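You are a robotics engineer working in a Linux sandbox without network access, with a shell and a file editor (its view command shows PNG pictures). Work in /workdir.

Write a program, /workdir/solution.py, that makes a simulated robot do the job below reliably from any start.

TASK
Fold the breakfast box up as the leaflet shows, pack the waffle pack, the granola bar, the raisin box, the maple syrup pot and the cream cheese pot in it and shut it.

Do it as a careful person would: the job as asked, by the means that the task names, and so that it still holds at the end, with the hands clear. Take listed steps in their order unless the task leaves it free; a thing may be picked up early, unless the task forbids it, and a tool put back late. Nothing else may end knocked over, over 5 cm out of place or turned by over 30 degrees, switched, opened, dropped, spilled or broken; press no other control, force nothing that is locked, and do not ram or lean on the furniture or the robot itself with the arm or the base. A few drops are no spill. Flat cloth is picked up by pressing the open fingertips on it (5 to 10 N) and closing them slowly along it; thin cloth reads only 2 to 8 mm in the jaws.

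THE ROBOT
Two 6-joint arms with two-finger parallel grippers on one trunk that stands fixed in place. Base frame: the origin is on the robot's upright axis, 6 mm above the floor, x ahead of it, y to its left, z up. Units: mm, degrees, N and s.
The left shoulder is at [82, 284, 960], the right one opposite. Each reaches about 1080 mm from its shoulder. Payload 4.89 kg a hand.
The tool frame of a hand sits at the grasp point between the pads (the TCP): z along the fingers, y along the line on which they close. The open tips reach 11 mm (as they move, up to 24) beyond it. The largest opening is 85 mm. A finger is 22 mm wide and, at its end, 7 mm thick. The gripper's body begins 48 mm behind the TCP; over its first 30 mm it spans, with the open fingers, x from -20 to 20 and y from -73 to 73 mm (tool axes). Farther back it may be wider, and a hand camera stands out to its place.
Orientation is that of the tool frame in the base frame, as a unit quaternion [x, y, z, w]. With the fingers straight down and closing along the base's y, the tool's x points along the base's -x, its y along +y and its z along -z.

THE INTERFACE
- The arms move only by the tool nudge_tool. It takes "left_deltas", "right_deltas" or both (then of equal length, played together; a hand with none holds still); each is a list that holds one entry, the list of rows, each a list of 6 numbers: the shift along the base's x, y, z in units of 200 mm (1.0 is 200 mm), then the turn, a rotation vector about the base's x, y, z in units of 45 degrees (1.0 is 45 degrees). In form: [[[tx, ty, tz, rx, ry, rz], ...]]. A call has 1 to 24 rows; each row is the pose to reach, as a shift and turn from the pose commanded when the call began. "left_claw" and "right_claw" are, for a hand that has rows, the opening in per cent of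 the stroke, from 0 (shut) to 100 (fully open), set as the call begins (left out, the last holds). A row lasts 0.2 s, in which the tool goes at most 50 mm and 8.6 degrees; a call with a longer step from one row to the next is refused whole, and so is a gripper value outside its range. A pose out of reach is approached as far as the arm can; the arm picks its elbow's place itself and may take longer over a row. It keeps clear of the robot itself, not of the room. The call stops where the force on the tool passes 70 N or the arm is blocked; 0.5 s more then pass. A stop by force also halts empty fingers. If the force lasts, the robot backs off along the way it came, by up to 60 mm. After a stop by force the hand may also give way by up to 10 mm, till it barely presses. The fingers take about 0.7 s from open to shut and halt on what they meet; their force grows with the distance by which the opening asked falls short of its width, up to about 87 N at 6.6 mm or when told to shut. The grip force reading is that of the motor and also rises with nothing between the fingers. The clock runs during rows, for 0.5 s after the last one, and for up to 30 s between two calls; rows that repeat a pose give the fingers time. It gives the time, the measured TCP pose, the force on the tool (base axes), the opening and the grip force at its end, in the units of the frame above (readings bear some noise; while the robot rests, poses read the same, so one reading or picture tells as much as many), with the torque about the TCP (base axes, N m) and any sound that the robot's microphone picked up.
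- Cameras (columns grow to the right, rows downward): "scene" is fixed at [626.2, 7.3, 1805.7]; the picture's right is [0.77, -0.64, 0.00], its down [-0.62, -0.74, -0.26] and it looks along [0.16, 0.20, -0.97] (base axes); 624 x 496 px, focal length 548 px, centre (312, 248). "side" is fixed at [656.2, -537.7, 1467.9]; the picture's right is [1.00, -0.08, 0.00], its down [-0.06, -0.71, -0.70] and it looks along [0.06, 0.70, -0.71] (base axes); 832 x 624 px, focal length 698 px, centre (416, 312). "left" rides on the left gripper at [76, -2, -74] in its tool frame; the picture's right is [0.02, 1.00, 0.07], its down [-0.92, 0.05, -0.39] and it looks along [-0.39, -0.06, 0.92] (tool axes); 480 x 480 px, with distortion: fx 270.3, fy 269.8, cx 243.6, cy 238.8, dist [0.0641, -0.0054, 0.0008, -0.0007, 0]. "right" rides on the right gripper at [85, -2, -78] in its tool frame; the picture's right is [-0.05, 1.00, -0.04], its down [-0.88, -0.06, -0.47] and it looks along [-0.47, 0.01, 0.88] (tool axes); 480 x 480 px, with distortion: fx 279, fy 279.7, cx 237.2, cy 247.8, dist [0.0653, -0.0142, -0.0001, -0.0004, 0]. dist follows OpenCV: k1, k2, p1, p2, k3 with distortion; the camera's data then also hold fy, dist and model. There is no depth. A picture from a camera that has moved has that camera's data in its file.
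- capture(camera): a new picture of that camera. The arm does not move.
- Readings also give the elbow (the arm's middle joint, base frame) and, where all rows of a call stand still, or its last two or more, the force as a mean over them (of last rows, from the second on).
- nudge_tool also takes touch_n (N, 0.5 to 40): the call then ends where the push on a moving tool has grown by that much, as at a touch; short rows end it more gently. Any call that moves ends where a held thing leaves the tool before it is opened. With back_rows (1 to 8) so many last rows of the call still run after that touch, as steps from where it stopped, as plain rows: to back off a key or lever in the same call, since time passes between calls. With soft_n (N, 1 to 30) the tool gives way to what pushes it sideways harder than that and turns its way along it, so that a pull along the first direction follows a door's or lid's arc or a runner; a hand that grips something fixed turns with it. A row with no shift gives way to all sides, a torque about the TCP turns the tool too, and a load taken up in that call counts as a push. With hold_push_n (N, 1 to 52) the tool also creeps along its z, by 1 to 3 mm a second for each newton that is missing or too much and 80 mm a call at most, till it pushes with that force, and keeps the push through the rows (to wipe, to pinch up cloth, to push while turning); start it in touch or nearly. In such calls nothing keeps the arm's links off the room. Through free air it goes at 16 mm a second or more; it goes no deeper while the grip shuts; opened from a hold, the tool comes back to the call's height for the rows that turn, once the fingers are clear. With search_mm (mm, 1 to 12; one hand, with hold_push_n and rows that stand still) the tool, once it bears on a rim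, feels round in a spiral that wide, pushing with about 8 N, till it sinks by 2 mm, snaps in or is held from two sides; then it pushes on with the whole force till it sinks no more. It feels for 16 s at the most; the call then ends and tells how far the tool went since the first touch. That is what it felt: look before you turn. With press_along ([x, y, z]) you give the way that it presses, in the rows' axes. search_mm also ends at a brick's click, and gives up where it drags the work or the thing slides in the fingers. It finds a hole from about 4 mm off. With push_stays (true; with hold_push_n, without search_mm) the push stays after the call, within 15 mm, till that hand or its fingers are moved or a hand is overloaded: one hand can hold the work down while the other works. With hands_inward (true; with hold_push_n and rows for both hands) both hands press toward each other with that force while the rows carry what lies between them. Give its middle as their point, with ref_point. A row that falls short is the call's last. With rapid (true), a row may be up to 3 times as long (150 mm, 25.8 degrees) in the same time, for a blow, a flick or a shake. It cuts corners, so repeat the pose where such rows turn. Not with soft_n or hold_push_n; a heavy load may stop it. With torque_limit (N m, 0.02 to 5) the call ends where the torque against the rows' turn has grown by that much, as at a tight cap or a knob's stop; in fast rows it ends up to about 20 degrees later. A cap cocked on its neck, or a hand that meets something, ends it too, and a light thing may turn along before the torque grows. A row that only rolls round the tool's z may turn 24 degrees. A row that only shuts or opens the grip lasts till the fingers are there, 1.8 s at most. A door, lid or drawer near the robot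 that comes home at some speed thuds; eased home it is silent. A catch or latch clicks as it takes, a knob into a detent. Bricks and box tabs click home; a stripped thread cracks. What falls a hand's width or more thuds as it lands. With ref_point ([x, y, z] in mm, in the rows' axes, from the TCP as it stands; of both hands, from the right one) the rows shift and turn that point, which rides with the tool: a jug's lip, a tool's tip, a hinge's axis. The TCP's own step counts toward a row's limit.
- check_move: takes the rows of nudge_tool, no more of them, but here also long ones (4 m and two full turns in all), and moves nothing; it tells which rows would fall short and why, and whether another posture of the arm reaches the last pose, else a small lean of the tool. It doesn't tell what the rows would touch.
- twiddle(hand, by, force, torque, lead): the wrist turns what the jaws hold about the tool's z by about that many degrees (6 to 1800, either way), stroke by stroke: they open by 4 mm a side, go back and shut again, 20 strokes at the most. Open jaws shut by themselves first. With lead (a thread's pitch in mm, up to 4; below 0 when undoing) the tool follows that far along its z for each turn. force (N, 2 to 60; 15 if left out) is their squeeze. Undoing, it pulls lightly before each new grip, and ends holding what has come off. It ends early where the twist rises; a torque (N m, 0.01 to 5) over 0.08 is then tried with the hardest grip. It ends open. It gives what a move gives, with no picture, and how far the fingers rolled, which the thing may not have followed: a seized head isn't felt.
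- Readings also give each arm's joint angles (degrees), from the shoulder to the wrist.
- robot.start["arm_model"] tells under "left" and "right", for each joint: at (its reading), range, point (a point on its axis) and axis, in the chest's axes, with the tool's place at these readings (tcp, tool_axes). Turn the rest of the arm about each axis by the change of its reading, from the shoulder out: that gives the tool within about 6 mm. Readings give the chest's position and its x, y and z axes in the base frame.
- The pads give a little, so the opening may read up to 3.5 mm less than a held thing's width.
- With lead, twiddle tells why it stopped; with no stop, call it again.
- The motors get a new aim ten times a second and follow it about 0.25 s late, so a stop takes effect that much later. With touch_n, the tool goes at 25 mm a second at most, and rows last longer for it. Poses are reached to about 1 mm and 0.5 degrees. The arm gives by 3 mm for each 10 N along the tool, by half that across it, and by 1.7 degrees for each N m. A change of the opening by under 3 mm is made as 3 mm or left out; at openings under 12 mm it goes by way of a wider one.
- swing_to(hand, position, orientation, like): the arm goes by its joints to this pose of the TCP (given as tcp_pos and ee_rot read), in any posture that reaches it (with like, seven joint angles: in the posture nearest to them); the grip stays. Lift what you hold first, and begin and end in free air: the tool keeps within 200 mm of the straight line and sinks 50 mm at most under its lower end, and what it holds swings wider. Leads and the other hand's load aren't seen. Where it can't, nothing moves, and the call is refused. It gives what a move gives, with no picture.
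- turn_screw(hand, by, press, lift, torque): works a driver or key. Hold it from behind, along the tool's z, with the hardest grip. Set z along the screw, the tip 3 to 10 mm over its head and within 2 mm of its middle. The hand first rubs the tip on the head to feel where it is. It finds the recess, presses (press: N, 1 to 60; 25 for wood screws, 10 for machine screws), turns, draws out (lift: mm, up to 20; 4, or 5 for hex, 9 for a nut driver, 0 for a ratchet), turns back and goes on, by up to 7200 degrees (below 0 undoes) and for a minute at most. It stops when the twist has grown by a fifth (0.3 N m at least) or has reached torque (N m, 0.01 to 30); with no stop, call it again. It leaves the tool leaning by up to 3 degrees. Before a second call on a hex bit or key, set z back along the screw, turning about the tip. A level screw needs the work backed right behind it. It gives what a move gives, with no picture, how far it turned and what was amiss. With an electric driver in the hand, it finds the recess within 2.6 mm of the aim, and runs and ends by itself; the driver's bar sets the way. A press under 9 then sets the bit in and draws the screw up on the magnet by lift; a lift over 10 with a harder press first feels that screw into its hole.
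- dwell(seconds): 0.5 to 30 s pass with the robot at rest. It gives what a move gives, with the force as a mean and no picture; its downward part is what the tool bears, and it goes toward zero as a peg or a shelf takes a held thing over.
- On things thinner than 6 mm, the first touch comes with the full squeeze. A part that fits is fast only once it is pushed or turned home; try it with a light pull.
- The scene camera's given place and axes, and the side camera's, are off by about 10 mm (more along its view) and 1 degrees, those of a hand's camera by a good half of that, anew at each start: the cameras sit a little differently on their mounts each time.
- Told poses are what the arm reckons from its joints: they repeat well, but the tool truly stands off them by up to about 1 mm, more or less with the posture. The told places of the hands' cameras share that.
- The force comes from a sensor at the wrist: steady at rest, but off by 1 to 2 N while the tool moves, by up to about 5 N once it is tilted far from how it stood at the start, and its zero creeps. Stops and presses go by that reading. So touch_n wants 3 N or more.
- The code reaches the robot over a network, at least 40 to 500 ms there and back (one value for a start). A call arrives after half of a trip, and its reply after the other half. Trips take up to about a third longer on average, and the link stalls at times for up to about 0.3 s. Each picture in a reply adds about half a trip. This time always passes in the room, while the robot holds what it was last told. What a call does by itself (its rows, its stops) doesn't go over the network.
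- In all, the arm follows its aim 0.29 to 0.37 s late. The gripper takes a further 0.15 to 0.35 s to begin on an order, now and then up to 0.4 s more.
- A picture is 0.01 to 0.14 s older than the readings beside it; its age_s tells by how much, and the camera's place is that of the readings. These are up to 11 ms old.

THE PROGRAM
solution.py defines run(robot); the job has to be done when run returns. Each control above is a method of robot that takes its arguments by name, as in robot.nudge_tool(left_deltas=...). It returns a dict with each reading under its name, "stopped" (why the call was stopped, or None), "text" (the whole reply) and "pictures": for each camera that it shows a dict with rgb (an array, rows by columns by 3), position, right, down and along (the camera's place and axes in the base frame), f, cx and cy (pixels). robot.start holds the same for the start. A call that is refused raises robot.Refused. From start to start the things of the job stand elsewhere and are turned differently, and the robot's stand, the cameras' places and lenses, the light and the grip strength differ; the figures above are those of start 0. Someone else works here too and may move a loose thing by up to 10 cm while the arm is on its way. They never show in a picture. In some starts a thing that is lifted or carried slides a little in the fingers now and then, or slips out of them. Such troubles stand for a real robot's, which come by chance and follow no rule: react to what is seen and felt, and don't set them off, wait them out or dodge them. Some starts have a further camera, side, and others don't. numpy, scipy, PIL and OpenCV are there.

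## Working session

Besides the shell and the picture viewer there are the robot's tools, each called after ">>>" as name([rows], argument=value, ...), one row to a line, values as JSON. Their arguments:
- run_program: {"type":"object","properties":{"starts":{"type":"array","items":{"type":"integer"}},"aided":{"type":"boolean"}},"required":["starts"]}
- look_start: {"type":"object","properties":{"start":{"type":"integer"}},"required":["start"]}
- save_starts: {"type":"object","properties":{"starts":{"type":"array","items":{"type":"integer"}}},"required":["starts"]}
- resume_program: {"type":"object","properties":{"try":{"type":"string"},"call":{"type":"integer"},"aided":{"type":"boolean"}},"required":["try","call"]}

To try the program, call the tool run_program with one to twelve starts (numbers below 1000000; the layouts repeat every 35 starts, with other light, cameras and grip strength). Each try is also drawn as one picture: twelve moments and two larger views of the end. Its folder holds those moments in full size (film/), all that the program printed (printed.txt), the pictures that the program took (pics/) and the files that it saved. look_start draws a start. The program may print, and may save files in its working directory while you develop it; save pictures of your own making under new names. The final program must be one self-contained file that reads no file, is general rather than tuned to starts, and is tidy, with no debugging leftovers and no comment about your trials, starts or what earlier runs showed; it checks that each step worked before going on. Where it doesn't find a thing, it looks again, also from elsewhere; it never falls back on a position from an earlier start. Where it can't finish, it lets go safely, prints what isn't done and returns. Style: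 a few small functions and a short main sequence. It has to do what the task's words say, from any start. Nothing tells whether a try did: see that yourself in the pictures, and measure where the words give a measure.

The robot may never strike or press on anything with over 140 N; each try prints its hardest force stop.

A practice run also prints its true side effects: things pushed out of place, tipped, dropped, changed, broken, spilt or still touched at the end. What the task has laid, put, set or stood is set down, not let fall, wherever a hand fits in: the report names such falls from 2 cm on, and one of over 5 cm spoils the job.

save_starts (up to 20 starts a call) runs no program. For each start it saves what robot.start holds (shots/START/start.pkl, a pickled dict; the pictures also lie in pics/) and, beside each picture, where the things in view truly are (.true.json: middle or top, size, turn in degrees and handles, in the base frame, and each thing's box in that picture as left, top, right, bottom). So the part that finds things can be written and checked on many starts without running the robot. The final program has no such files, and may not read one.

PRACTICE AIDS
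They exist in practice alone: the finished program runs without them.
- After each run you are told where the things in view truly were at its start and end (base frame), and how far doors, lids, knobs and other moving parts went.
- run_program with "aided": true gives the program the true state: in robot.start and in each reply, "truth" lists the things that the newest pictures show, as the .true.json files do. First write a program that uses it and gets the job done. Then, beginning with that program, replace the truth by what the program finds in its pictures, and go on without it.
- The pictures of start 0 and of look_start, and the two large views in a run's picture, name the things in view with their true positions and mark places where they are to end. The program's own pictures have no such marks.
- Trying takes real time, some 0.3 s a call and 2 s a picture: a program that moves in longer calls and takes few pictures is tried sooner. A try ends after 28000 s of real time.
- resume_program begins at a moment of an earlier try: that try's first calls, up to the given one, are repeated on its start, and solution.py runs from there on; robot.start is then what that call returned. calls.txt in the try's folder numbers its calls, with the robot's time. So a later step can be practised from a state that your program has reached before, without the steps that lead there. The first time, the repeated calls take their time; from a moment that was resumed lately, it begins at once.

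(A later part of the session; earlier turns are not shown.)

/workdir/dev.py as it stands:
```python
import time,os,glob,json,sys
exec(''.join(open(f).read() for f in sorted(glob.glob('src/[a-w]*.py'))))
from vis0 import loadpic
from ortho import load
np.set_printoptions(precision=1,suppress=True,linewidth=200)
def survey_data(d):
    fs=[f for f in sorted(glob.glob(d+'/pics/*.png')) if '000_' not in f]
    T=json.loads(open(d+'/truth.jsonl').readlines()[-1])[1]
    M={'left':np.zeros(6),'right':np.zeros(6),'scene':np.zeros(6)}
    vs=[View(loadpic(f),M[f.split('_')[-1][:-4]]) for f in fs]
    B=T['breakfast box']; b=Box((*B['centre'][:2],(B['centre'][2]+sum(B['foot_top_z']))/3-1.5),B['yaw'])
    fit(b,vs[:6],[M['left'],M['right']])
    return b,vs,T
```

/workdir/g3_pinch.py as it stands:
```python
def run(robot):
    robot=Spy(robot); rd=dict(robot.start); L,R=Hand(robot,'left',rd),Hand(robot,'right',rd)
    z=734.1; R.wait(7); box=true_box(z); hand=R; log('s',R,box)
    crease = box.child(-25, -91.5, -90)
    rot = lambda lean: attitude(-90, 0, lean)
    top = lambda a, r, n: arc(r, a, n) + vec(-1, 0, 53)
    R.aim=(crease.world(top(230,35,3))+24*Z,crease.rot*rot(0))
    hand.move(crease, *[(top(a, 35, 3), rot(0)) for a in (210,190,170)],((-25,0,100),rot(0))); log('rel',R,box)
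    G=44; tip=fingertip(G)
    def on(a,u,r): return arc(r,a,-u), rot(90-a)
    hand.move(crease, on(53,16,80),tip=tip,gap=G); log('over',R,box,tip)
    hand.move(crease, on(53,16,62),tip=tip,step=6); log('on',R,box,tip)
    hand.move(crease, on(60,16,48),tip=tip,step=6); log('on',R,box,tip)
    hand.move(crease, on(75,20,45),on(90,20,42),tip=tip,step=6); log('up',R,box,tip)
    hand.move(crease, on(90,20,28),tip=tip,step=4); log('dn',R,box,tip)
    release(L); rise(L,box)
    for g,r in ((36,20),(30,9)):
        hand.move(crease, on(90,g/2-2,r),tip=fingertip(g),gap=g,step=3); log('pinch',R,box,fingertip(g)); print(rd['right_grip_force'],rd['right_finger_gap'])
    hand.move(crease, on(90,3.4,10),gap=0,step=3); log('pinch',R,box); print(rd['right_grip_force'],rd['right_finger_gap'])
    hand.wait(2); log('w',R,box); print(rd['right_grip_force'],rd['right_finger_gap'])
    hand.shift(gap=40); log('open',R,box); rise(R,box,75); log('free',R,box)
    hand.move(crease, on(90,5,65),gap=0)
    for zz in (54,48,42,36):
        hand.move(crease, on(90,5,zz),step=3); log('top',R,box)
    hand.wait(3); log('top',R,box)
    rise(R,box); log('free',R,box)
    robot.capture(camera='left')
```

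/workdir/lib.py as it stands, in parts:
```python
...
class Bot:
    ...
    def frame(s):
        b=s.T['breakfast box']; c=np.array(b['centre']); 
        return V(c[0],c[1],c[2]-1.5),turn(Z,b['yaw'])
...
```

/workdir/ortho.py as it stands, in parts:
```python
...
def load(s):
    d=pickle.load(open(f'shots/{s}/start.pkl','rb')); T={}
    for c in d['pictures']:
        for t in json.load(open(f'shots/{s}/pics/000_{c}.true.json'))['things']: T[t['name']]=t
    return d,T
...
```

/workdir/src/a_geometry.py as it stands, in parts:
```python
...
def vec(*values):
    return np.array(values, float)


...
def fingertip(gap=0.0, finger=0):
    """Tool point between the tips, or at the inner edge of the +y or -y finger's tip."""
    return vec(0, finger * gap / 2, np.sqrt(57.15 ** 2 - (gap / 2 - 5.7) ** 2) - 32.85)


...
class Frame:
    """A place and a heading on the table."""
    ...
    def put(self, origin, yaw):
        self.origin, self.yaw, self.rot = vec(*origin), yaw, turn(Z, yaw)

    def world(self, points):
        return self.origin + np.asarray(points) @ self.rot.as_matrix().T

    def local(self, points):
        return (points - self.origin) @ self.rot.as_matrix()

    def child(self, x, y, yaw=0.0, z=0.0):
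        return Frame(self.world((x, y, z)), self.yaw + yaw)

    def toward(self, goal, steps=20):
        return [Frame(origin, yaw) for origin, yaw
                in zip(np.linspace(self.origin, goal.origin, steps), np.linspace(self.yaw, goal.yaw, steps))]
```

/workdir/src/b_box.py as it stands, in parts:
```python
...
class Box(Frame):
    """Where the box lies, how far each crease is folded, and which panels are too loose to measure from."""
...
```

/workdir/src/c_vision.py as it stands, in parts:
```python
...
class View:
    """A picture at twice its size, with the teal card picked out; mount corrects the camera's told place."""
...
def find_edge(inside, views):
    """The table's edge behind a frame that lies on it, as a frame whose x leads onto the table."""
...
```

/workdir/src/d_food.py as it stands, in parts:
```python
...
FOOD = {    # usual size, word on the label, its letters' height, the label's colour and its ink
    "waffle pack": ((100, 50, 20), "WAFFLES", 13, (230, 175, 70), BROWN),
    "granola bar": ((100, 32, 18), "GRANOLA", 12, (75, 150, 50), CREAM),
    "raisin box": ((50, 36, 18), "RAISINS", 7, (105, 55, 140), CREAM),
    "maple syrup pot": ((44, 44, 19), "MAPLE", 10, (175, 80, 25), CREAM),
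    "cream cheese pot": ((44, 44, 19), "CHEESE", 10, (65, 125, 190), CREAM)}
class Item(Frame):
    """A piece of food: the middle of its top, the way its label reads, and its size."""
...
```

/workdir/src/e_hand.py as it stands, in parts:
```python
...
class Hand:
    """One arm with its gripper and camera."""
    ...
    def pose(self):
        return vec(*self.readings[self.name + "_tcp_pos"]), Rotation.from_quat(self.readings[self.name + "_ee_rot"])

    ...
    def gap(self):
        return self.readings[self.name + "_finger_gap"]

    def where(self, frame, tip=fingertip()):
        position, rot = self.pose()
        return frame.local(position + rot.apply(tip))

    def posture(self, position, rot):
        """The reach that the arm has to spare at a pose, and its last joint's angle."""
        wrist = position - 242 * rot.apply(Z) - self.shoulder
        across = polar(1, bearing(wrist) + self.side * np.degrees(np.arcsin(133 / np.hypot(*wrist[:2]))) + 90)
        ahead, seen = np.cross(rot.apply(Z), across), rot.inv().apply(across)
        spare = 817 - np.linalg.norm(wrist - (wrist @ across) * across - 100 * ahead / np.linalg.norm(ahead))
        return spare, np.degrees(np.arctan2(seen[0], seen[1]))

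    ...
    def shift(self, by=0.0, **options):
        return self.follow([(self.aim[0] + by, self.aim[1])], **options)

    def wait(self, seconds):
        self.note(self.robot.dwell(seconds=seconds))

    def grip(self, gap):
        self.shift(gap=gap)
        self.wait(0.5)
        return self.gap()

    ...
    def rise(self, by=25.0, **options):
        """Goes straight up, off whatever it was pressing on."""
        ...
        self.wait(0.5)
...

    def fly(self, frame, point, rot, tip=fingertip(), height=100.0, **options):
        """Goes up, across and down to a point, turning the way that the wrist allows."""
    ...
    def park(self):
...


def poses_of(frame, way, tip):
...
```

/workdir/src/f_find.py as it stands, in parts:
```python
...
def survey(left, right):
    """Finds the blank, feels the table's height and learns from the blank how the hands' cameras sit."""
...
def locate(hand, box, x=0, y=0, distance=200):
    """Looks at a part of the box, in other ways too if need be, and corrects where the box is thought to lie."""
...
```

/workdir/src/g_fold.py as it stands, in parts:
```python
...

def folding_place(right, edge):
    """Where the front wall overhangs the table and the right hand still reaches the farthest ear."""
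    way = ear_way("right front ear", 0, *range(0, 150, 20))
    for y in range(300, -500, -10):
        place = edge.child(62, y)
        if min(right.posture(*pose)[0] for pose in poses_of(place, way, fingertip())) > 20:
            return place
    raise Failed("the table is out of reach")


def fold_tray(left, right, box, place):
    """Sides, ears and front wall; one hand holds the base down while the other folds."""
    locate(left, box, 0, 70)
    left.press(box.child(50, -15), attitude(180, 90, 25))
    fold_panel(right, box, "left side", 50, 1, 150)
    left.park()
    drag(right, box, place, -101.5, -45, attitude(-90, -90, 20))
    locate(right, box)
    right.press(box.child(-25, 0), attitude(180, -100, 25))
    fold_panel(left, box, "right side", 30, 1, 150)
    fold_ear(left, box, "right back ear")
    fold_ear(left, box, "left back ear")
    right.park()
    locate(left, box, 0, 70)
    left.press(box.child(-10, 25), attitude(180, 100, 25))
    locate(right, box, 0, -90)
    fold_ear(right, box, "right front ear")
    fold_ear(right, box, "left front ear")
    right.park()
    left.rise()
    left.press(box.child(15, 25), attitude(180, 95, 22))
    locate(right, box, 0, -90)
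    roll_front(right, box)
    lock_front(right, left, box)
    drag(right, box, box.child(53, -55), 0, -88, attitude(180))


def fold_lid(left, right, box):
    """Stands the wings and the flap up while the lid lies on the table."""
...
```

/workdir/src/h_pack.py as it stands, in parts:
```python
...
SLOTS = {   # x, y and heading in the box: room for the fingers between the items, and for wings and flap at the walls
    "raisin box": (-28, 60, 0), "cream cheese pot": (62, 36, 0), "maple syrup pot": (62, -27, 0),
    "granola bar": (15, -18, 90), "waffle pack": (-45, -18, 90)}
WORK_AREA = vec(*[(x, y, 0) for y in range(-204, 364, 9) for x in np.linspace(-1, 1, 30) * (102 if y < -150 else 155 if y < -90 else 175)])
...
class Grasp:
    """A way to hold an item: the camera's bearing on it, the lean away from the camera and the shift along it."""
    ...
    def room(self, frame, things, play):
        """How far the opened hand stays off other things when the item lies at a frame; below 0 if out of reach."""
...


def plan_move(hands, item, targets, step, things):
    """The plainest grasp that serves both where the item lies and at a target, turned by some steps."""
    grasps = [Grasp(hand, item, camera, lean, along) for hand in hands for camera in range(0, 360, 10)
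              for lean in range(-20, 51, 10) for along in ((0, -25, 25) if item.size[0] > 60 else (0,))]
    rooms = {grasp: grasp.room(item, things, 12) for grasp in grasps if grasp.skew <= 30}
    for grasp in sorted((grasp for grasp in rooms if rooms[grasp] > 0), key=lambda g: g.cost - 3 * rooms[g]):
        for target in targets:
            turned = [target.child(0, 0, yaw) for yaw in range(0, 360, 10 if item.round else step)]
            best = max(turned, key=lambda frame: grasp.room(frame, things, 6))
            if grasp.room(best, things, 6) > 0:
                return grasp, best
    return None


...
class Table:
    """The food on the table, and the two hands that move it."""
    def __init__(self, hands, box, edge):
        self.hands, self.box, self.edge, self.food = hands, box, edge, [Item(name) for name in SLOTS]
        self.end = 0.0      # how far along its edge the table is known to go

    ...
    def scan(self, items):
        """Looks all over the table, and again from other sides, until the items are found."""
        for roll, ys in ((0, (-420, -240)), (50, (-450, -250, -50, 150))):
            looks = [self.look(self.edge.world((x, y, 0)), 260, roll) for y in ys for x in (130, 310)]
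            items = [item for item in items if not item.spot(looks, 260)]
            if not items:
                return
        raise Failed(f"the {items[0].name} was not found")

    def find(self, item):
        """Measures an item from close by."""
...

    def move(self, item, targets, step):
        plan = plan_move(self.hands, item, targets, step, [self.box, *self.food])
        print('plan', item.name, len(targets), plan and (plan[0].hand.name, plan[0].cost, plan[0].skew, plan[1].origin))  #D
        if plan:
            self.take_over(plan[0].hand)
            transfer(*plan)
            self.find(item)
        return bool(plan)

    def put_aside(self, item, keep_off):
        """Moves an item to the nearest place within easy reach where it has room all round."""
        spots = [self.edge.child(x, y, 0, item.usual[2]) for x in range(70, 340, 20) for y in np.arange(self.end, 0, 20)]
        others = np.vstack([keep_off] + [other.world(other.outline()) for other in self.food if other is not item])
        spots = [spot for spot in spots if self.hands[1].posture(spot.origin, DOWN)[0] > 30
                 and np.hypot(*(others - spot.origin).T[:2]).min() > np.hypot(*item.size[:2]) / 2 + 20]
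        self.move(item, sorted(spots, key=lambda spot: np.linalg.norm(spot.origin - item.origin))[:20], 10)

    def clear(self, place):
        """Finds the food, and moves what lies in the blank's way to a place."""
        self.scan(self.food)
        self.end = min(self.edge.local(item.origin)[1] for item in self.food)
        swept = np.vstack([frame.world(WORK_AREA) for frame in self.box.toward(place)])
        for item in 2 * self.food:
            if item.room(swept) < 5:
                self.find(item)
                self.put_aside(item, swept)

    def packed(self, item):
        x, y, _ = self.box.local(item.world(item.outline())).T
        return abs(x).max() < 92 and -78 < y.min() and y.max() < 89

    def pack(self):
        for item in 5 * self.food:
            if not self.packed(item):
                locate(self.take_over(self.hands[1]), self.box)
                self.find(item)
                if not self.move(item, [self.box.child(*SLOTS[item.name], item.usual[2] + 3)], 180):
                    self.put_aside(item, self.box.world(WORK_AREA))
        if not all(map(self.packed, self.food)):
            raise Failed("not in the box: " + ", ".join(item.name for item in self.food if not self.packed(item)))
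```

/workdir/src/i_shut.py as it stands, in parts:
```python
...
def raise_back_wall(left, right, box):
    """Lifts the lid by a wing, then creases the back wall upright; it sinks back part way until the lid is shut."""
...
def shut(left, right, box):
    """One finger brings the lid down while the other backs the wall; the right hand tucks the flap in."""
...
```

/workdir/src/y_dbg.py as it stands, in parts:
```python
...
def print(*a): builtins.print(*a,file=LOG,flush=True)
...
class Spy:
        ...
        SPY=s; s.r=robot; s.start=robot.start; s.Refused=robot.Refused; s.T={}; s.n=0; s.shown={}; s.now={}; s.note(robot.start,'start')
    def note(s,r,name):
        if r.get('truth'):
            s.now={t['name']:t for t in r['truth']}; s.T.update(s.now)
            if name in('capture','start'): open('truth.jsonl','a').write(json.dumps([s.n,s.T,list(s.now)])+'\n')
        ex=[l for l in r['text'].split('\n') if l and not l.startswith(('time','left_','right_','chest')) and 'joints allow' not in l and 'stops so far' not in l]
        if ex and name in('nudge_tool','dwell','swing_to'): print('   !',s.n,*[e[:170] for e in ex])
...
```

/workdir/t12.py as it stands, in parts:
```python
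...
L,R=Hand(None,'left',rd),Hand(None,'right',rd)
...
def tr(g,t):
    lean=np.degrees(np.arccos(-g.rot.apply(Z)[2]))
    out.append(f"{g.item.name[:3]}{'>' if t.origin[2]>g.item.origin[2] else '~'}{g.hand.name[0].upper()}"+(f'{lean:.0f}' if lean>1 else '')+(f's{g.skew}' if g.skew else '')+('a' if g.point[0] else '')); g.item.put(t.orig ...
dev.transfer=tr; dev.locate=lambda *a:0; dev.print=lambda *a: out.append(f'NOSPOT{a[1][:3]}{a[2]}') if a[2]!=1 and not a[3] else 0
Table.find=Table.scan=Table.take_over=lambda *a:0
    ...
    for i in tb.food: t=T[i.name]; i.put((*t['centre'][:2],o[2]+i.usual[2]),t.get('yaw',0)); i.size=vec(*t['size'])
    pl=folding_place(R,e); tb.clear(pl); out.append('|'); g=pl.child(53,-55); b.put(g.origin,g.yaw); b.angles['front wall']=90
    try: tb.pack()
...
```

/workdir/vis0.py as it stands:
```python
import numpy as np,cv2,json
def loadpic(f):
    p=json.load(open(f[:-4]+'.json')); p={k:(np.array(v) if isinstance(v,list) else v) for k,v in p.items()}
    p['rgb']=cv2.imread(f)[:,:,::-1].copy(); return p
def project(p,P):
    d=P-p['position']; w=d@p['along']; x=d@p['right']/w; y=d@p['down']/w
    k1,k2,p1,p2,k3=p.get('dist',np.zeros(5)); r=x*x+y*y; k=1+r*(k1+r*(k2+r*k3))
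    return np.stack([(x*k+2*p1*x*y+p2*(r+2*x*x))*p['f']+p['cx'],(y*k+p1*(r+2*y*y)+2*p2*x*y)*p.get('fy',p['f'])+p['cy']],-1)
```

```bash
cd /workdir && python3 - <<'E'
s=open('src/h_pack.py').read()
s=s.replace('''"raisin box": (-28, 60, 0), "cream cheese pot": (62, 36, 0), "maple syrup pot": (62, -27, 0),
    "granola bar": (15, -18, 90), "waffle pack": (-45, -18, 90)}''','''"raisin box": (-15, 60, 0), "waffle pack": (-45, -19, 90), "granola bar": (15, -19, 90),
    "cream cheese pot": (62, 35, 0), "maple syrup pot": (62, -30, 0)}''')
s=s.replace('def plan_move(hands, item, targets, step, things):','def plan_move(hands, item, targets, exact, things):')
s=s.replace('at a target, turned by some steps."""','at a target; an exact one keeps its heading."""')
s=s.replace('10 if item.round else step)]','180 if exact and not item.round else 10)]')
s=s.replace('for grasp in grasps if grasp.skew <= 30}','for grasp in grasps\n             if (grasp.cost < 30 and not grasp.skew if exact else grasp.skew <= 30)}')
s=s.replace('def move(self, item, targets, step):','def move(self, item, targets, exact=False):').replace('item, targets, step, [self','item, targets, exact, [self')
s=s.replace('[:20], 10)','[:20])').replace('item.usual[2] + 3)], 180)','item.usual[2] + 3)], exact=True)')
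s=s.replace('for item in 5 * self.food:','for item in 3 * list(np.repeat(self.food, 2)):')
a=s.index('    def clear('); b=s.index('    def packed(')
s=s[:a]+'''    def clear(self, places):
        """Finds the food, picks the place with the least of it in the blank's way, and moves that aside."""
        self.scan(self.food)
        self.end = min(self.edge.local(item.origin)[1] for item in self.food)
        swept = {place: np.vstack([frame.world(WORK_AREA) for frame in self.box.toward(place)]) for place in places}
        place = min(places, key=lambda place: sum(item.room(swept[place]) < 5 for item in self.food))
        for item in 2 * self.food:
            if item.room(swept[place]) < 5:
                self.find(item)
                self.put_aside(item, swept[place])
        return place

'''+s[b:]
open('src/h_pack.py','w').write(s)
s=open('src/g_fold.py').read()
s=s.replace('def folding_place(','def folding_places(').replace('''        place = edge.child(62, y)
        if min(right.posture(*pose)[0] for pose in poses_of(place, way, fingertip())) > 20:
            return place
''','''        if min(right.posture(*pose)[0] for pose in poses_of(edge.child(62, y), way, fingertip())) > 20:
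            return [edge.child(62, y - nearer) for nearer in (60, 40, 20, 0)]
''')
s=s.replace('''folds."""
    locate(left, box, 0, 70)
''','''folds."""
    right.park()
    locate(left, box, 0, 70)
''')
open('src/g_fold.py','w').write(s)
s=open('src/e_hand.py').read()
s=s.replace('''    def where(''','''    def holds(self):
        return self.readings[self.name + "_grip_force"] > 10

    def where(''')
open('src/e_hand.py','w').write(s)
s=open('t12.py').read()
s=s.replace('pl=folding_place(R,e); tb.clear(pl)','pl=tb.clear(folding_places(R,e))').replace('np.arccos(-g.rot.apply(Z)[2])','np.arccos(min(1,-g.rot.apply(Z)[2]))')
open('t12.py','w').write(s)
E
python3 t12.py $(seq 0 2 34) > /tmp/a & python3 t12.py $(seq 1 2 34) > /tmp/b; wait; sort -n /tmp/a /tmp/b | sed 's/ [a-z][a-z][a-z]>R\b//g'
cat > g5.py <<'E'
def run(robot):
    robot=Spy(robot); rd=dict(robot.start); L,R=Hand(robot,'left',rd),Hand(robot,'right',rd)
    box,edge=survey(L,R); table=Table((L,R),box,edge); place=table.clear(folding_places(R,edge)); print(edge.origin,edge.yaw,place.origin,L.mount,R.mount)
    fold_tray(L,R,box,place); fold_lid(L,R,box); print('=='); raise_back_wall(L,R,box); table.pack(); shut(L,R,box); R.park()
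E
./bd g5.py
```

```text
0 246>179 | cre~L40 cre>R10 1s
1 206>203 | NOSPOTwaf0 NOSPOTwaf0 cre>L waf~L30 1s
2 189>180 | cre>L map>R10 1s
3 134>159 | gra>R20 0s
4 296>135 rai~R | gra~R50s20 cre>R10 map>L10 1s
5 98>146 | cre>R10 1s
6 257>191 | cre>R30 map>R10 0s
7 181>171 | cre>L 1s
8 328>242 rai~R | cre>L map>R10 1s
9 174>187 | 0s
10 231>167 | waf~L50 cre>L 1s
11 290>175 | waf>R20 gra~R50 cre>L10 1s
12 254>247 | rai>R10 cre>L10 0s
13 100>176 | cre>R10 1s
14 261>250 waf~R | rai>L cre~L30 cre>L 1s
15 216>136 | rai>R10 waf~L50s10a cre>L map>R10 1s
16 205>190 | waf~R40s10 cre>R10 1s
17 22>122 rai~R10 map~R | cre>R10 1s
18 209>159 cre~R | rai~R30s10 cre>L 1s
19 230>205 | gra>R10 cre>L 1s
20 245>140 rai~R NOSPOTgra0 NOSPOTgra0 | cre>R10 1s
21 185>127 | cre>R20 0s
22 312>155 gra~R NOSPOTcre0 NOSPOTmap0 NOSPOTcre0 NOSPOTmap0 | NOSPOTwaf0 NOSPOTwaf0 cre>L map>L NOSPOTwaf0 NOSPOTwaf0 NOSPOTwaf0 NOSPOTwaf0 not in the box: waffle pack 3s
23 93>264 | rai>L waf>R10 cre>L map>R10 1s
24 129>166 | cre>R10 1s
25 160>173 | gra>R30 cre>R10 1s
26 157>137 gra~R20 | 1s
27 171>177 | NOSPOTwaf0 NOSPOTwaf0 cre>R10 waf~R40 1s
28 219>163 | gra~L50a cre>R10 1s
29 181>168 | gra~R30s10 cre>R30 1s
30 159>153 | rai~R30 waf>R30 1s
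31 91>193 | waf~R40s20 cre>R10 1s
32 272>172 | gra>R30 cre>L 1s
33 340>238 map~R | rai>L cre>R10 map>L 1s
34 137>178 | waf>R10 cre>L 1s
```

```bash
cd /workdir && cat > t8b.py <<'E'
from dev import *
import pickle
LY=pickle.load(open('layouts.pkl','rb')); E={}
for s in sorted(map(int,os.listdir('shots')),key=lambda s:(s%35,s)):
    d,T=load(s); o,yaw,eo,ey,_=LY[s%35]; v=View(d['pictures']['scene']); e=Frame(eo,ey)
    n=find_edge(e.child(250,-350,90),[v]); E[s%35]=e.local(n.origin)[1]
    print(f"{s}:{e.local(n.origin)[1]:.0f}/{n.yaw-90-ey:.0f}/{min(n.local(vec(*T[k]['centre']))[0] for k in FOOD if k in T):.0f}",end=' ')
pickle.dump(E,open('ends.pkl','wb'))
for d in sorted(glob.glob('runs/031*')):
    b,vs,T=survey_data(d); e=find_edge(Frame(b.origin),vs[:6]); n=find_edge(e.child(250,-350,90),vs[6:10]); print(d,e.local(n.origin),n.yaw-e.yaw)
F=np.array([Frame(v[2],v[3]).local(vec(*v[4][k]['centre'])) for v in LY.values() for k in FOOD if k in v[4]]); print(F.min(0),F.max(0))
E
python3 t8b.py
```

```text
0:-648/1/202 35:-628/-0/181 70:-624/1/178 1:-522/1/148 2:-690/2/163 37:-672/1/145 72:-670/-0/145 107:-678/1/152 3:-600/-2/194 4:-628/0/127 5:-682/-0/171 6:-650/-1/205 7:-640/-0/272 8:-640/-0/168 9:-654/0/213 10:-638/2/210 11:-648/1/141 12:-602/-1/155 13:-660/-1/225 14:-580/-0/102 49:-598/-1/120 84:-582/-0/104 15:-676/0/231 16:-686/1/237 17:-652/1/202 18:-624/-1/173 19:-685/9/193 20:-662/1/166 21:-640/-0/214 1001:-660/-0/234 22:-556/0/104 1002:-612/-1/156 23:-620/0/320 1003:-574/-0/275 24:-616/0/188 1004:-634/-1/207 25:-634/2/171 1005:-630/0/163 26:-596/-0/150 1006:-632/1/188 27:-528/2/142 1007:-542/0/153 28:-662/1/163 1008:-658/0/158 29:-692/0/215 1009:-658/1/181 30:-538/-0/173 1010:-564/0/199 31:-594/-1/220 1011:-612/2/245 32:-690/-5/85 33:-640/-2/110 68:-691/-5/154 103:-689/-8/147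 34:-594/0/127 runs/031_start15 [ 247.3 -656.     0. ] 89.5
runs/031_start2 [ 247.1 -682.     0. ] 89.5
runs/031_start21 [ 250. -634.    0.] 90.0
runs/031_start25 [ 247.7 -616.     0. ] 89.5
runs/031_start33 [ 247. -694.    0.] 89.5
runs/031_start5 [ 250. -666.    0.] 90.0
[  20.8 -595.1    8.2] [ 454.3 -111.8   11.2]
```

```bash
cd /workdir && python3 - <<'E'
s=open('src/h_pack.py').read()
s=s.replace('''        self.scan(self.food)
        self.end = min(self.edge.local(item.origin)[1] for item in self.food)
''','''        end = find_edge(self.edge.child(250, -420, 90), self.scan(self.food))
        self.end = self.edge.local(end.origin)[1]
        print('end', self.end)  #D
''').replace('''            if not items:
                return
''','''            if not items:
                return [view for view, _ in looks]
''').replace('(0, (-420, -240))','(0, (-450, -230))').replace('np.arange(self.end, 0, 20)','np.arange(self.end + 90, 0, 20)').replace('is known to go','goes to the right')
open('src/h_pack.py','w').write(s)
s=open('t12.py').read()
s=s.replace('    pl=tb.clear',"    dev.find_edge=lambda *a:e.child(0,pickle.load(open('ends.pkl','rb'))[s]); pl=tb.clear").replace('if a[2]!=1 and','if a[0]=="plan" and a[2]!=1 and')
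open('t12.py','w').write(s)
E
python3 t12.py 1 20 22 27 14 30| sed 's/ [a-z][a-z][a-z]>R\b//g'; ./bd g5.py
```

```text
1 206>203 | NOSPOTwaf0 NOSPOTwaf0 cre>L waf~L30 1s
14 261>250 waf~R | rai>L cre~L30 cre>L 1s
20 245>140 rai~R gra~R | cre>R10 1s
22 312>155 gra~R cre~R map~R10 | NOSPOTwaf0 NOSPOTwaf0 cre>L waf~R40 3s
27 171>177 | waf~R40 cre>R10 1s
30 159>153 | rai~R30 waf>R30 1s
```

>>> run_program(starts=[0], aided=true)

```text
start 0: the program crashed; ended at 1003 s after 512 calls; force stops 0; side effects: bb waffle broken; bb raisins broken; picture: runs/033_start0/film.png
truly, at the start (base frame, mm): breakfast box middle [710.0, 246.0, 736.0], turned 6.0 degrees; waffle pack middle [809.0, -193.0, 744.0], turned 14.0 degrees; breakfast box inside top [709.0, 248.0, 737.0], turned 6.0 degrees; granola bar middle [861.0, -39.0, 743.0], turned 70.0 degrees; raisin box middle [667.0, -111.0, 744.0], turned 52.0 degrees; maple syrup pot middle [768.0, -60.0, 743.0], turned -18.0 degrees; cream cheese pot middle [1035.0, 48.0, 743.0], turned -37.0 degrees; breakfast box back wall middle [698.0, 364.0, 736.0], turned to -0.0 degrees (shut 90.0, open 0.0); breakfast box lid middle [687.0, 477.0, 736.0], turned to 0.0 degrees (shut 90.0, open 0.0); breakfast box left back ear middle [571.0, 351.0, 736.0], turned to 0.0 degrees (shut 90.0, open 0.0); breakfast box left lid wing middle [570.0, 469.0, 736.0], turned to 0.0 degrees (shut 90.0, open 0.0); breakfast box right back ear middle [826.0, 376.0, 736.0], turned to 0.0 degrees (shut 90.0, open 0.0); breakfast box right lid wing middle [804.0, 491.0, 736.0], turned to 0.0 degrees (shut 90.0, open 0.0); breakfast box left side middle [582.0, 234.0, 736.0], turned to 0.0 degrees (shut 90.0, open 0.0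); breakfast box lid flap middle [677.0, 585.0, 736.0], turned to 0.0 degrees (shut 90.0, open 0.0); breakfast box right side middle [837.0, 259.0, 736.0], turned to 0.0 degrees (shut 90.0, open 0.0)
truly, at the end (base frame, mm): breakfast box middle [710.0, 133.0, 736.0], turned 5.0 degrees; waffle pack middle [809.0, -193.0, 744.0], turned 14.0 degrees; breakfast box inside top [710.0, 134.0, 737.0], turned 5.0 degrees; granola bar middle [861.0, -39.0, 743.0], turned 70.0 degrees; raisin box middle [691.0, 190.0, 747.0], turned 6.0 degrees; maple syrup pot middle [768.0, -60.0, 743.0], turned -18.0 degrees; cream cheese pot middle [1035.0, 48.0, 743.0], turned -37.0 degrees; breakfast box right lid wing middle [786.0, 338.0, 834.0], turned to 95.7 degrees (shut 90.0, open 0.0); breakfast box lid flap middle [685.0, 403.0, 885.0], turned to 71.1 degrees (shut 90.0, open 0.0); breakfast box lid middle [691.0, 338.0, 815.0], turned to -0.4 degrees (shut 90.0, open 0.0); breakfast box leaflet middle [1085.0, 401.0, 867.0], turned -73.0 degrees; breakfast box right back ear middle [773.0, 229.0, 762.0], turned to 86.8 degrees (shut 90.0, open 0.0); breakfast box left lid wing middle [595.0, 321.0, 834.0], turned to 90.3 degrees (shut 90.0, open 0.0); breakfast box back wall middle [699.0, 246.0, 751.0], turned to 34.8 degrees (shut 90.0, open 0.0); breakfast box right side middle [811.0, 142.0, 762.0], turned to 89.9 degrees (shut 90.0, open 0.0); breakfast box left back ear middle [630.0, 215.0, 762.0], turned to 87.1 degrees (shut 90.0, open 0.0)
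truly, parts that move: breakfast box back wall turns from 90 (shut) to 0 (open) degrees: -0 at the start, -0.1 to 34.8 on the way, 34.8 at the end; breakfast box lid turns from 90 (shut) to 0 (open) degrees: 0 at the start, -0.9 to 8.6 on the way, -0.4 at the end; breakfast box left back ear turns from 90 (shut) to 0 (open) degrees: 0 at the start, -24.9 to 147.3 on the way, 87.1 at the end; breakfast box left lid wing turns from 90 (shut) to 0 (open) degrees: 0 at the start, 0 to 161.2 on the way, 90.3 at the end; breakfast box right back ear turns from 90 (shut) to 0 (open) degrees: 0 at the start, -45 to 146.7 on the way, 86.8 at the end; breakfast box right lid wing turns from 90 (shut) to 0 (open) degrees: 0 at the start, 0 to 159.7 on the way, 95.7 at the end; breakfast box left side turns from 90 (shut) to 0 (open) degrees: 0 at the start, 0 to 151.8 on the way, 90 at the end; breakfast box lid flap turns from 90 (shut) to 0 (open) degrees: 0 at the start, 0 to 121.7 on the way, 71.1 at the end
Traceback (most recent call last):
  File "solution.py", line 1031, in run
    fold_tray(L,R,box,place); fold_lid(L,R,box); print('=='); raise_back_wall(L,R,box); table.pack(); shut(L,R,box); R.park()
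                                                                                        ~~~~~~~~~~^^
  File "solution.py", line 896, in pack
    if not self.move(item, [self.box.child(*SLOTS[item.name], item.usual[2] + 3)], exact=True):
           ~~~~~~~~~^^^^^^^^^^^^^^^^^^^^^^^^^^^^^^^^^^^^^^^^^^^^^^^^^^^^^^^^^^^^^^^^^^^^^^^^^^
  File "solution.py", line 863, in move
    self.find(item)
    ~~~~~~~~~^^^^^^
  File "solution.py", line 854, in find
    self.scan([item])
    ~~~~~~~~~^^^^^^^^
  File "solution.py", line 846, in scan
    raise Failed(f"the {items[0].name} was not found")
<run_path>.Failed: the waffle pack was not found
```

```bash
cd /workdir && ./lg | head -9; ./lg | grep -E ' (down [lr]|off)' | tr '\n' ' '; ./lg | sed -n '/==/,$p'
```

```text
45 survey 0.98 err[-0.2 0.2 -0.8] -0.1 | box=(710,246,736,6,0)
58 spot raisi 0.88 err[0.9 0.1] -0 w-0.2 |
58 spot waffl 0.77 err[0.4 0.5] 0 w-0.3 |
58 spot grano 0.83 err[1.2 0.8] -0 w-0.6 |
58 spot cream 0.72 err[0.1 -0.2] 1 w1.0 |
58 spot maple 0.87 err[1.7 0.3] 1 w-1.6 |
end -628.0
[580.3 234.4 733.7] 5.5 [647.8 180.6 733.7] [-1.4  0.1 -8.6  0.6 -0.8  0. ] [-2.9  2.  -1.  -0.7  0.5 -0.1]
64 locate l 1.00 err[-0.2 0.6 -0.8] 0.1 |
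76 down r[59.8 0.5 -2.9] F[-1 0 0] g85 | 88 off | LS=10 129 down l[61.3 0.6 -0. ] F[1 1 7] g86 | 141 off | RS=11 281 down l[54.4 0.4 -0.2] F[1 -1 5] g86 | 293 off | rw=11 311 down l[51.1 -0.4 -3.8] F[-1 0 -1] g85 | 322 off | lw=10 340 down l[53.4 -0.1 0.3] F[2 2 8] g86 | 352 off | flap=10 ==
373 locate r 0.99 err[1.2 -0.1 -0.8] 0.3 |
380 hold r[0.6 -83.9 58.5] F[-1 -1 19] g0 |
385 65 l[-92.9 138.5 156.3] F[-1 3 -1] g3 | lw=91 LID=2 box=(710,133,736,5,0)
390 rel |
392 upright l[-0.4 97.4 206.9] F[-1 1 0] g0 | LID=9
399 rest |
402 locate r 0.99 err[1.5 -0.3 -0.8] 0.1 |
405 spot raisi 0.87 err[1.6 1.3] -1 w-0.1 | LID=0
plan raisin box 1 ('right', -1, 0, array([690.8, 190.8, 754.7]))
409 ask49.5 gap50.0 gf0 [-0.6 0.3 -7.7] yaw-0 tilt0 |
   ! 410 heard: crack stopped in row 1 (right hand): the held thing left the tool; the commanded pose is now the measured one
412 ask46.5 gap47.2 gf0 [-0.6 0.3 -7.7] yaw-0 tilt0 |
414 ask43.5 gap43.0 gf0 [-0.6 0.3 -7.7] yaw-0 tilt0 |
416 ask40.5 gap41.3 gf5 [-0.6 0.3 -7.7] yaw-0 tilt0 |
420 left gap54.9 gf0 [51. 297.3 -10.7] yaw46 tilt0 |
423 spot raisi 0.84 err[1.6 1.6] 1 w-3.3 |
426 locate r 0.97 err[1. -0.5 -0.8] 0.1 |
429 spot raisi 0.85 err[1.4 1.9] 0 w-3.3 |
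plan raisin box 1 ('right', -1, 0, array([690.4, 190.6, 754.7]))
433 ask45.0 gap45.1 gf0 [-1. -0.2 -7.7] yaw1 tilt0 |
435 ask42.0 gap42.3 gf0 [0.4 -0.4 -7.7] yaw1 tilt0 |
437 ask39.0 gap40.2 gf15 [0.4 -0.4 -7.7] yaw1 tilt0 |
438 carried gap40.2 gf15 [-0.4 -0.6 21.3] yaw1 tilt0 | BW=35
439 down gap40.2 gf15 [0.6 -0.6 -7.7] yaw1 tilt0 |
443 left gap50.0 gf0 [0.6 -0.6 -7.7] yaw1 tilt0 |
446 spot raisi 0.84 err[2.1 2.4] -0 w-3.3 |
449 locate r 0.99 err[1. -0.3 -0.8] 0.1 |
452 spot waffl 0.76 err[0.6 0.1] 0 w-0.1 |
plan waffle pack 1 ('right', -4, 0, array([667.9, 109.4, 756.7]))
456 ask48.9 gap48.6 gf0 [-0.6 0. -9.7] yaw-0 tilt0 |
458 ask45.9 gap47.6 gf9 [-1.6 0.3 -9.7] yaw-0 tilt0 |
   ! 459 heard: crack stopped in row 1 (right hand): the held thing left the tool; the commanded pose is now the measured one
461 ask42.9 gap43.0 gf0 [-0.6 0. -9.7] yaw-0 tilt0 |
463 ask39.9 gap40.2 gf0 [-0.6 0. -9.7] yaw-0 tilt0 |
467 left gap53.9 gf0 [-314.3 -112.2 -12.7] yaw-81 tilt0 |
470 spot waffl 0.41 err[2.5 14.6] -0 w1.1 |
473 spot waffl 0.49 err[0.7 -0.5] 0 w-1.1 |
485 spot waffl 0.57 err[0.5 0.2] 0 w-1.6 |
512 spot waffl 0.51 err[1.1 0.1] -0 w-4.0 |
```

```bash
cd /workdir
cat > g6.py <<'E'
def run(robot):
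    robot=Spy(robot); rd=dict(robot.start); L,R=Hand(robot,'left',rd),Hand(robot,'right',rd)
    L.park(); B=SPY.T['breakfast box']; z=B['centre'][2]-1.5; box=Box((*B['centre'][:2],z),B['yaw']); food=[]
    for n in FOOD:
        if n in SPY.T:
            i=Item(n); t=SPY.T[n]; i.put((*t['centre'][:2],z+i.usual[2]),t.get('yaw',0)); i.size=vec(*t['size']); food.append(i)
    for i in food:
        gs=[g for g in (Grasp(R,i,c,l,0) for l in (0,10,20,30) for c in (0,180)) if g.room(i,[box]+food,12)>0]
        if not gs: continue
        g=gs[0]; R.fly(i,g.point,g.rot,tip=g.tip,gap=g.width+12); o=''
        for d in np.arange(1.5,-8,-.5):
            R.grip(g.width+d+4); R.shift(gap=g.width+d); a=rd['right_grip_force']; R.wait(.5)
            o+=f" {d}:{R.gap()-g.width:.1f}/{rd['right_grip_force']:.1f}"
            if SPY.cracks: SPY.cracks=0; o+=' CRACK'; break
        print(i.name[:5],i.size,o); R.grip(g.width+10); R.rise(70)
    R.grip(0); print(rd['right_grip_force'])
E
python3 - <<'E'
s=open('/workdir/src/y_dbg.py').read()
s=s.replace("s.n=0;","s.n=0; s.cracks=0;").replace("    def note(s,r,name):\n","    def note(s,r,name):\n        s.cracks+='crack' in r['text']\n").replace("e[:170]","e[:75]")
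open('/workdir/src/y_dbg.py','w').write(s)
E
./bd g6.py
```

```text
(no output)
```

>>> run_program(starts=[0,9], aided=true)

```text
start 0: the program ran to its end; ended at 400 s after 271 calls; force stops 0; side effects: bb waffle broken; bb bar broken; bb raisins broken; picture: runs/034_start0/film.png
truly, at the start (base frame, mm): breakfast box middle [710.0, 246.0, 736.0], turned 6.0 degrees; waffle pack middle [809.0, -193.0, 744.0], turned 14.0 degrees; breakfast box inside top [709.0, 248.0, 737.0], turned 6.0 degrees; granola bar middle [861.0, -39.0, 743.0], turned 70.0 degrees; raisin box middle [667.0, -111.0, 744.0], turned 52.0 degrees; maple syrup pot middle [768.0, -60.0, 743.0], turned -18.0 degrees; cream cheese pot middle [1035.0, 48.0, 743.0], turned -37.0 degrees; breakfast box back wall middle [698.0, 364.0, 736.0], turned to -0.0 degrees (shut 90.0, open 0.0); breakfast box lid middle [687.0, 477.0, 736.0], turned to 0.0 degrees (shut 90.0, open 0.0); breakfast box left back ear middle [571.0, 351.0, 736.0], turned to 0.0 degrees (shut 90.0, open 0.0); breakfast box left lid wing middle [570.0, 469.0, 736.0], turned to 0.0 degrees (shut 90.0, open 0.0); breakfast box right back ear middle [826.0, 376.0, 736.0], turned to 0.0 degrees (shut 90.0, open 0.0); breakfast box right lid wing middle [804.0, 491.0, 736.0], turned to 0.0 degrees (shut 90.0, open 0.0); breakfast box left side middle [582.0, 234.0, 736.0], turned to 0.0 degrees (shut 90.0, open 0.0); breakfast box lid flap middle [677.0, 585.0, 736.0], turned to 0.0 degrees (shut 90.0, open 0.0); breakfast box right side middle [837.0, 259.0, 736.0], turned to 0.0 degrees (shut 90.0, open 0.0)
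truly, at the end (base frame, mm): breakfast box middle [710.0, 246.0, 736.0], turned 6.0 degrees; waffle pack middle [808.0, -193.0, 744.0], turned 14.0 degrees; breakfast box inside top [709.0, 248.0, 737.0], turned 6.0 degrees; granola bar middle [861.0, -39.0, 743.0], turned 70.0 degrees; raisin box middle [667.0, -112.0, 744.0], turned 52.0 degrees; maple syrup pot middle [768.0, -60.0, 743.0], turned -18.0 degrees; cream cheese pot middle [1035.0, 48.0, 743.0], turned -37.0 degrees; breakfast box inner wall middle [727.0, 70.0, 736.0], turned to -0.0 degrees (shut 90.0, open 0.0); breakfast box wall top middle [724.0, 99.0, 736.0], turned to -0.0 degrees (shut 90.0, open 0.0); breakfast box front wall middle [721.0, 129.0, 736.0], turned to -0.0 degrees (shut 90.0, open 0.0); breakfast box right front ear middle [848.0, 142.0, 736.0], turned to -0.0 degrees (shut 90.0, open 0.0); breakfast box left front ear middle [593.0, 117.0, 736.0], turned to -0.0 degrees (shut 90.0, open 0.0); breakfast box left lid wing middle [570.0, 469.0, 736.0], turned to 0.0 degrees (shut 90.0, open 0.0); breakfast box left back ear middle [571.0, 351.0, 736.0], turned to 0.0 degrees (shut 90.0, open 0.0); breakfast box right side middle [837.0, 259.0, 736.0], turned to 0.0 degrees (shut 90.0, open 0.0); breakfast box lid middle [687.0, 477.0, 736.0], turned to 0.0 degrees (shut 90.0, open 0.0)
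truly, parts that move: breakfast box back wall turns from 90 (shut) to 0 (open) degrees: -0 at the start, -0 to -0 on the way, -0 at the end; breakfast box lid turns from 90 (shut) to 0 (open) degrees: 0 at the start, 0 to 0 on the way, 0 at the end; breakfast box left back ear turns from 90 (shut) to 0 (open) degrees: 0 at the start, 0 to 0 on the way, 0 at the end; breakfast box left lid wing turns from 90 (shut) to 0 (open) degrees: 0 at the start, 0 to 0 on the way, 0 at the end; breakfast box right back ear turns from 90 (shut) to 0 (open) degrees: 0 at the start, 0 to 0 on the way, 0 at the end; breakfast box right lid wing turns from 90 (shut) to 0 (open) degrees: 0 at the start, 0 to 0 on the way, 0 at the end; breakfast box left side turns from 90 (shut) to 0 (open) degrees: 0 at the start, 0 to 0 on the way, 0 at the end; breakfast box lid flap turns from 90 (shut) to 0 (open) degrees: 0 at the start, 0 to 0 on the way, 0 at the end

start 9: the program ran to its end; ended at 657 s after 376 calls; force stops 0; side effects: bb waffle broken; picture: runs/034_start9/film.png
truly, at the start (base frame, mm): breakfast box middle [794.0, 174.0, 740.0], turned 6.0 degrees; waffle pack middle [922.0, -261.0, 748.0], turned -170.0 degrees; breakfast box inside top [793.0, 176.0, 741.0], turned 6.0 degrees; granola bar middle [842.0, -139.0, 748.0], turned -41.0 degrees; raisin box middle [733.0, -264.0, 747.0], turned 25.0 degrees; maple syrup pot middle [693.0, -101.0, 748.0], turned -141.0 degrees; cream cheese pot middle [667.0, -212.0, 748.0], turned -71.0 degrees; breakfast box left back ear middle [654.0, 278.0, 740.0], turned to 0.0 degrees (shut 90.0, open 0.0); breakfast box left side middle [666.0, 161.0, 740.0], turned to 0.0 degrees (shut 90.0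, open 0.0); breakfast box back wall middle [781.0, 292.0, 740.0], turned to -0.0 degrees (shut 90.0, open 0.0); breakfast box left lid wing middle [652.0, 396.0, 740.0], turned to 0.0 degrees (shut 90.0, open 0.0); breakfast box lid middle [769.0, 404.0, 740.0], turned to 0.0 degrees (shut 90.0, open 0.0); breakfast box left front ear middle [679.0, 44.0, 740.0], turned to -0.0 degrees (shut 90.0, open 0.0); breakfast box front wall middle [806.0, 57.0, 740.0], turned to -0.0 degrees (shut 90.0, open 0.0); breakfast box right back ear middle [909.0, 305.0, 740.0], turned to 0.0 degrees (shut 90.0, open 0.0); breakfast box lid flap middle [758.0, 512.0, 740.0], turned to 0.0 degrees (shut 90.0, open 0.0)
truly, at the end (base frame, mm): breakfast box middle [794.0, 174.0, 740.0], turned 6.0 degrees; waffle pack middle [922.0, -261.0, 748.0], turned -170.0 degrees; breakfast box inside top [793.0, 176.0, 741.0], turned 6.0 degrees; granola bar middle [842.0, -139.0, 748.0], turned -41.0 degrees; raisin box middle [733.0, -265.0, 747.0], turned 25.0 degrees; maple syrup pot middle [693.0, -101.0, 748.0], turned -142.0 degrees; cream cheese pot middle [666.0, -212.0, 748.0], turned -71.0 degrees; breakfast box inner wall middle [812.0, -2.0, 740.0], turned to -0.0 degrees (shut 90.0, open 0.0); breakfast box left front ear middle [679.0, 44.0, 740.0], turned to -0.0 degrees (shut 90.0, open 0.0); breakfast box wall top middle [809.0, 27.0, 740.0], turned to -0.0 degrees (shut 90.0, open 0.0); breakfast box front wall middle [806.0, 57.0, 740.0], turned to -0.0 degrees (shut 90.0, open 0.0); breakfast box left lid wing middle [652.0, 396.0, 740.0], turned to 0.0 degrees (shut 90.0, open 0.0); breakfast box left back ear middle [654.0, 278.0, 740.0], turned to 0.0 degrees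 (shut 90.0, open 0.0); breakfast box lid flap middle [758.0, 512.0, 740.0], turned to 0.0 degrees (shut 90.0, open 0.0); breakfast box left side middle [666.0, 161.0, 740.0], turned to 0.0 degrees (shut 90.0, open 0.0); breakfast box lid middle [769.0, 404.0, 740.0], turned to 0.0 degrees (shut 90.0, open 0.0)
truly, parts that move: breakfast box left back ear turns from 90 (shut) to 0 (open) degrees: 0 at the start, 0 to 0 on the way, 0 at the end; breakfast box left side turns from 90 (shut) to 0 (open) degrees: 0 at the start, 0 to 0 on the way, 0 at the end; breakfast box back wall turns from 90 (shut) to 0 (open) degrees: -0 at the start, -0 to -0 on the way, -0 at the end; breakfast box left lid wing turns from 90 (shut) to 0 (open) degrees: 0 at the start, 0 to 0 on the way, 0 at the end; breakfast box lid turns from 90 (shut) to 0 (open) degrees: 0 at the start, 0 to 0 on the way, 0 at the end; breakfast box left front ear turns from 90 (shut) to 0 (open) degrees: -0 at the start, -0 to -0 on the way, -0 at the end; breakfast box front wall turns from 90 (shut) to 0 (open) degrees: -0 at the start, -0 to -0 on the way, -0 at the end; breakfast box right back ear turns from 90 (shut) to 0 (open) degrees: 0 at the start, 0 to 0 on the way, 0 at the end
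```

```bash
cd /workdir && cat runs/034*/log.txt | grep -v '^   !'
```

```text
waffl [97. 48. 19.]  1.5:1.3/0.2 1.0:1.3/0.0 0.5:0.3/1.1 0.0:0.3/0.3 -0.5:-0.1/3.5 -1.0:-0.1/5.6 -1.5:-0.4/7.3 -2.0:-1.5/0.3 -2.5:-2.2/2.9 -3.0:-2.5/5.7 -3.5:-2.5/7.2 -4.0:-2.5/8.1 -4.5:-3.6/1.4 CRACK
grano [102.  33.  18.]  1.5:0.9/0.0 1.0:0.9/0.6 0.5:0.2/0.0 0.0:0.2/0.1 -0.5:-0.5/1.2 -1.0:-0.5/1.1 -1.5:-0.5/3.3 -2.0:-1.2/6.9 -2.5:-2.6/0.4 CRACK
raisi [48. 35. 19.]  1.5:1.4/0.1 1.0:1.4/0.1 0.5:0.3/0.1 0.0:0.3/0.1 -0.5:-0.4/1.7 -1.0:-0.4/4.1 -1.5:-0.7/6.5 -2.0:-0.7/7.5 -2.5:-1.1/14.3 -3.0:-1.1/16.5 -3.5:-1.1/16.0 -4.0:-1.4/16.3 -4.5:-2.1/18.1 -5.0:-2.1/17.7 -5.5:-3.2/19.8 -6.0:-3.5/20.7 -6.5:-3.9/22.2 -7.0:-4.2/22.4 -7.5:-4.2/23.8 CRACK
maple [42. 42. 18.]  1.5:1.8/0.0 1.0:0.7/0.2 0.5:0.7/0.0 0.0:-0.4/0.1 -0.5:-0.4/0.0 -1.0:-0.7/1.6 -1.5:-0.7/0.8 -2.0:-0.7/3.9 -2.5:-0.7/9.1 -3.0:-0.7/21.5 -3.5:-0.7/22.4 -4.0:-0.7/18.4 -4.5:-0.7/24.3 -5.0:-0.7/32.3 -5.5:-0.7/38.5 -6.0:-0.7/36.8 -6.5:-0.7/40.7 -7.0:-0.7/42.7 -7.5:-0.7/49.5
69.8
waffl [104.  52.  19.]  1.5:1.2/0.1 1.0:1.2/0.0 0.5:0.4/0.1 0.0:0.4/0.0 -0.5:-0.3/0.8 -1.0:-0.3/0.4 -1.5:-0.3/2.4 -2.0:-1.5/0.0 CRACK
grano [102.  33.  19.]  1.5:1.6/0.0 1.0:1.6/0.0 0.5:0.4/0.0 0.0:0.4/0.1 -0.5:-0.3/1.0 -1.0:-0.3/2.5 -1.5:-0.3/2.7 -2.0:-0.7/4.0 -2.5:-0.7/5.2 -3.0:-0.7/8.9 -3.5:-0.7/10.0 -4.0:-0.7/12.6 -4.5:-1.1/13.0 -5.0:-1.1/16.4 -5.5:-1.1/19.3 -6.0:-1.1/18.7 -6.5:-1.1/19.3 -7.0:-1.1/23.5 -7.5:-1.5/29.6
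raisi [50. 36. 17.]  1.5:2.0/0.1 1.0:0.9/0.0 0.5:0.9/0.0 0.0:0.1/0.1 -0.5:0.1/0.0 -1.0:-0.3/1.7 -1.5:-0.3/2.9 -2.0:-0.3/3.8 -2.5:-0.3/5.6 -3.0:-0.3/8.8 -3.5:-0.3/9.1 -4.0:-0.7/13.1 -4.5:-0.7/17.3 -5.0:-0.7/15.8 -5.5:-0.7/19.6 -6.0:-0.7/20.7 -6.5:-0.7/19.2 -7.0:-0.7/23.9 -7.5:-0.7/30.0
maple [42. 42. 20.]  1.5:2.1/0.1 1.0:1.3/0.1 0.5:1.3/0.1 0.0:0.2/0.0 -0.5:0.2/0.0 -1.0:-0.6/0.7 -1.5:-0.6/2.1 -2.0:-0.6/2.3 -2.5:0.9/1.9 -3.0:-0.6/18.6 -3.5:-0.6/19.0 -4.0:-0.6/18.7 -4.5:-0.6/18.4 -5.0:-0.6/19.3 -5.5:-0.6/18.9 -6.0:-0.6/19.2 -6.5:-0.6/19.3 -7.0:-0.6/18.0 -7.5:-0.6/25.3
cream [42. 42. 20.]  1.5:1.7/0.1 1.0:0.9/0.1 0.5:0.9/0.0 0.0:-0.6/0.1 -0.5:-0.6/0.1 -1.0:-1.0/1.1 -1.5:-0.6/0.8 -2.0:-1.0/1.4 -2.5:-1.0/3.4 -3.0:-1.0/4.0 -3.5:-1.0/5.8 -4.0:-1.0/8.9 -4.5:-1.0/9.0 -5.0:-1.3/11.6 -5.5:-1.3/14.2 -6.0:-1.3/14.3 -6.5:-1.3/16.1 -7.0:-1.3/19.8 -7.5:-1.3/19.4
24.7
```

```bash
cd /workdir && python3 - <<'E'
s=open('g6.py').read()
a=s.index("        for d in np.arange")
s=s[:a]+'''        if i.round: continue
        for f in (3,5,8,12,16,20,25,30,40,60):
            R.move(i,(g.point,g.rot),tip=g.tip,gap=g.width+8)
            tx=R.note(robot.twiddle(hand='right',by=-6,force=f,lead=-0.1))
            if f==3: print([l for l in tx.split('\\n') if not l.startswith(('time','left_','right_','chest'))])
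            R.aim=R.pose(); o+=f" {f}:{R.gap()-g.width:.1f}/{rd['right_grip_force']:.1f} dz{R.where(i,g.tip)[2]-g.point[2]:.0f}"
            R.move(i,(g.point+20*Z,g.rot),tip=g.tip); o+=f" up{SPY.T[i.name]['centre'][2]-z-9:.0f}/{rd['right_grip_force']:.1f};"
            R.move(i,(g.point,g.rot),tip=g.tip,step=6)
            if SPY.cracks: SPY.cracks=0; o+=' CRACK'; break
        print(i.name[:5],i.size,o); R.grip(g.width+10); R.rise(70)
'''
open('g7.py','w').write(s)
E
./bd g7.py
```

```text
(no output)
```

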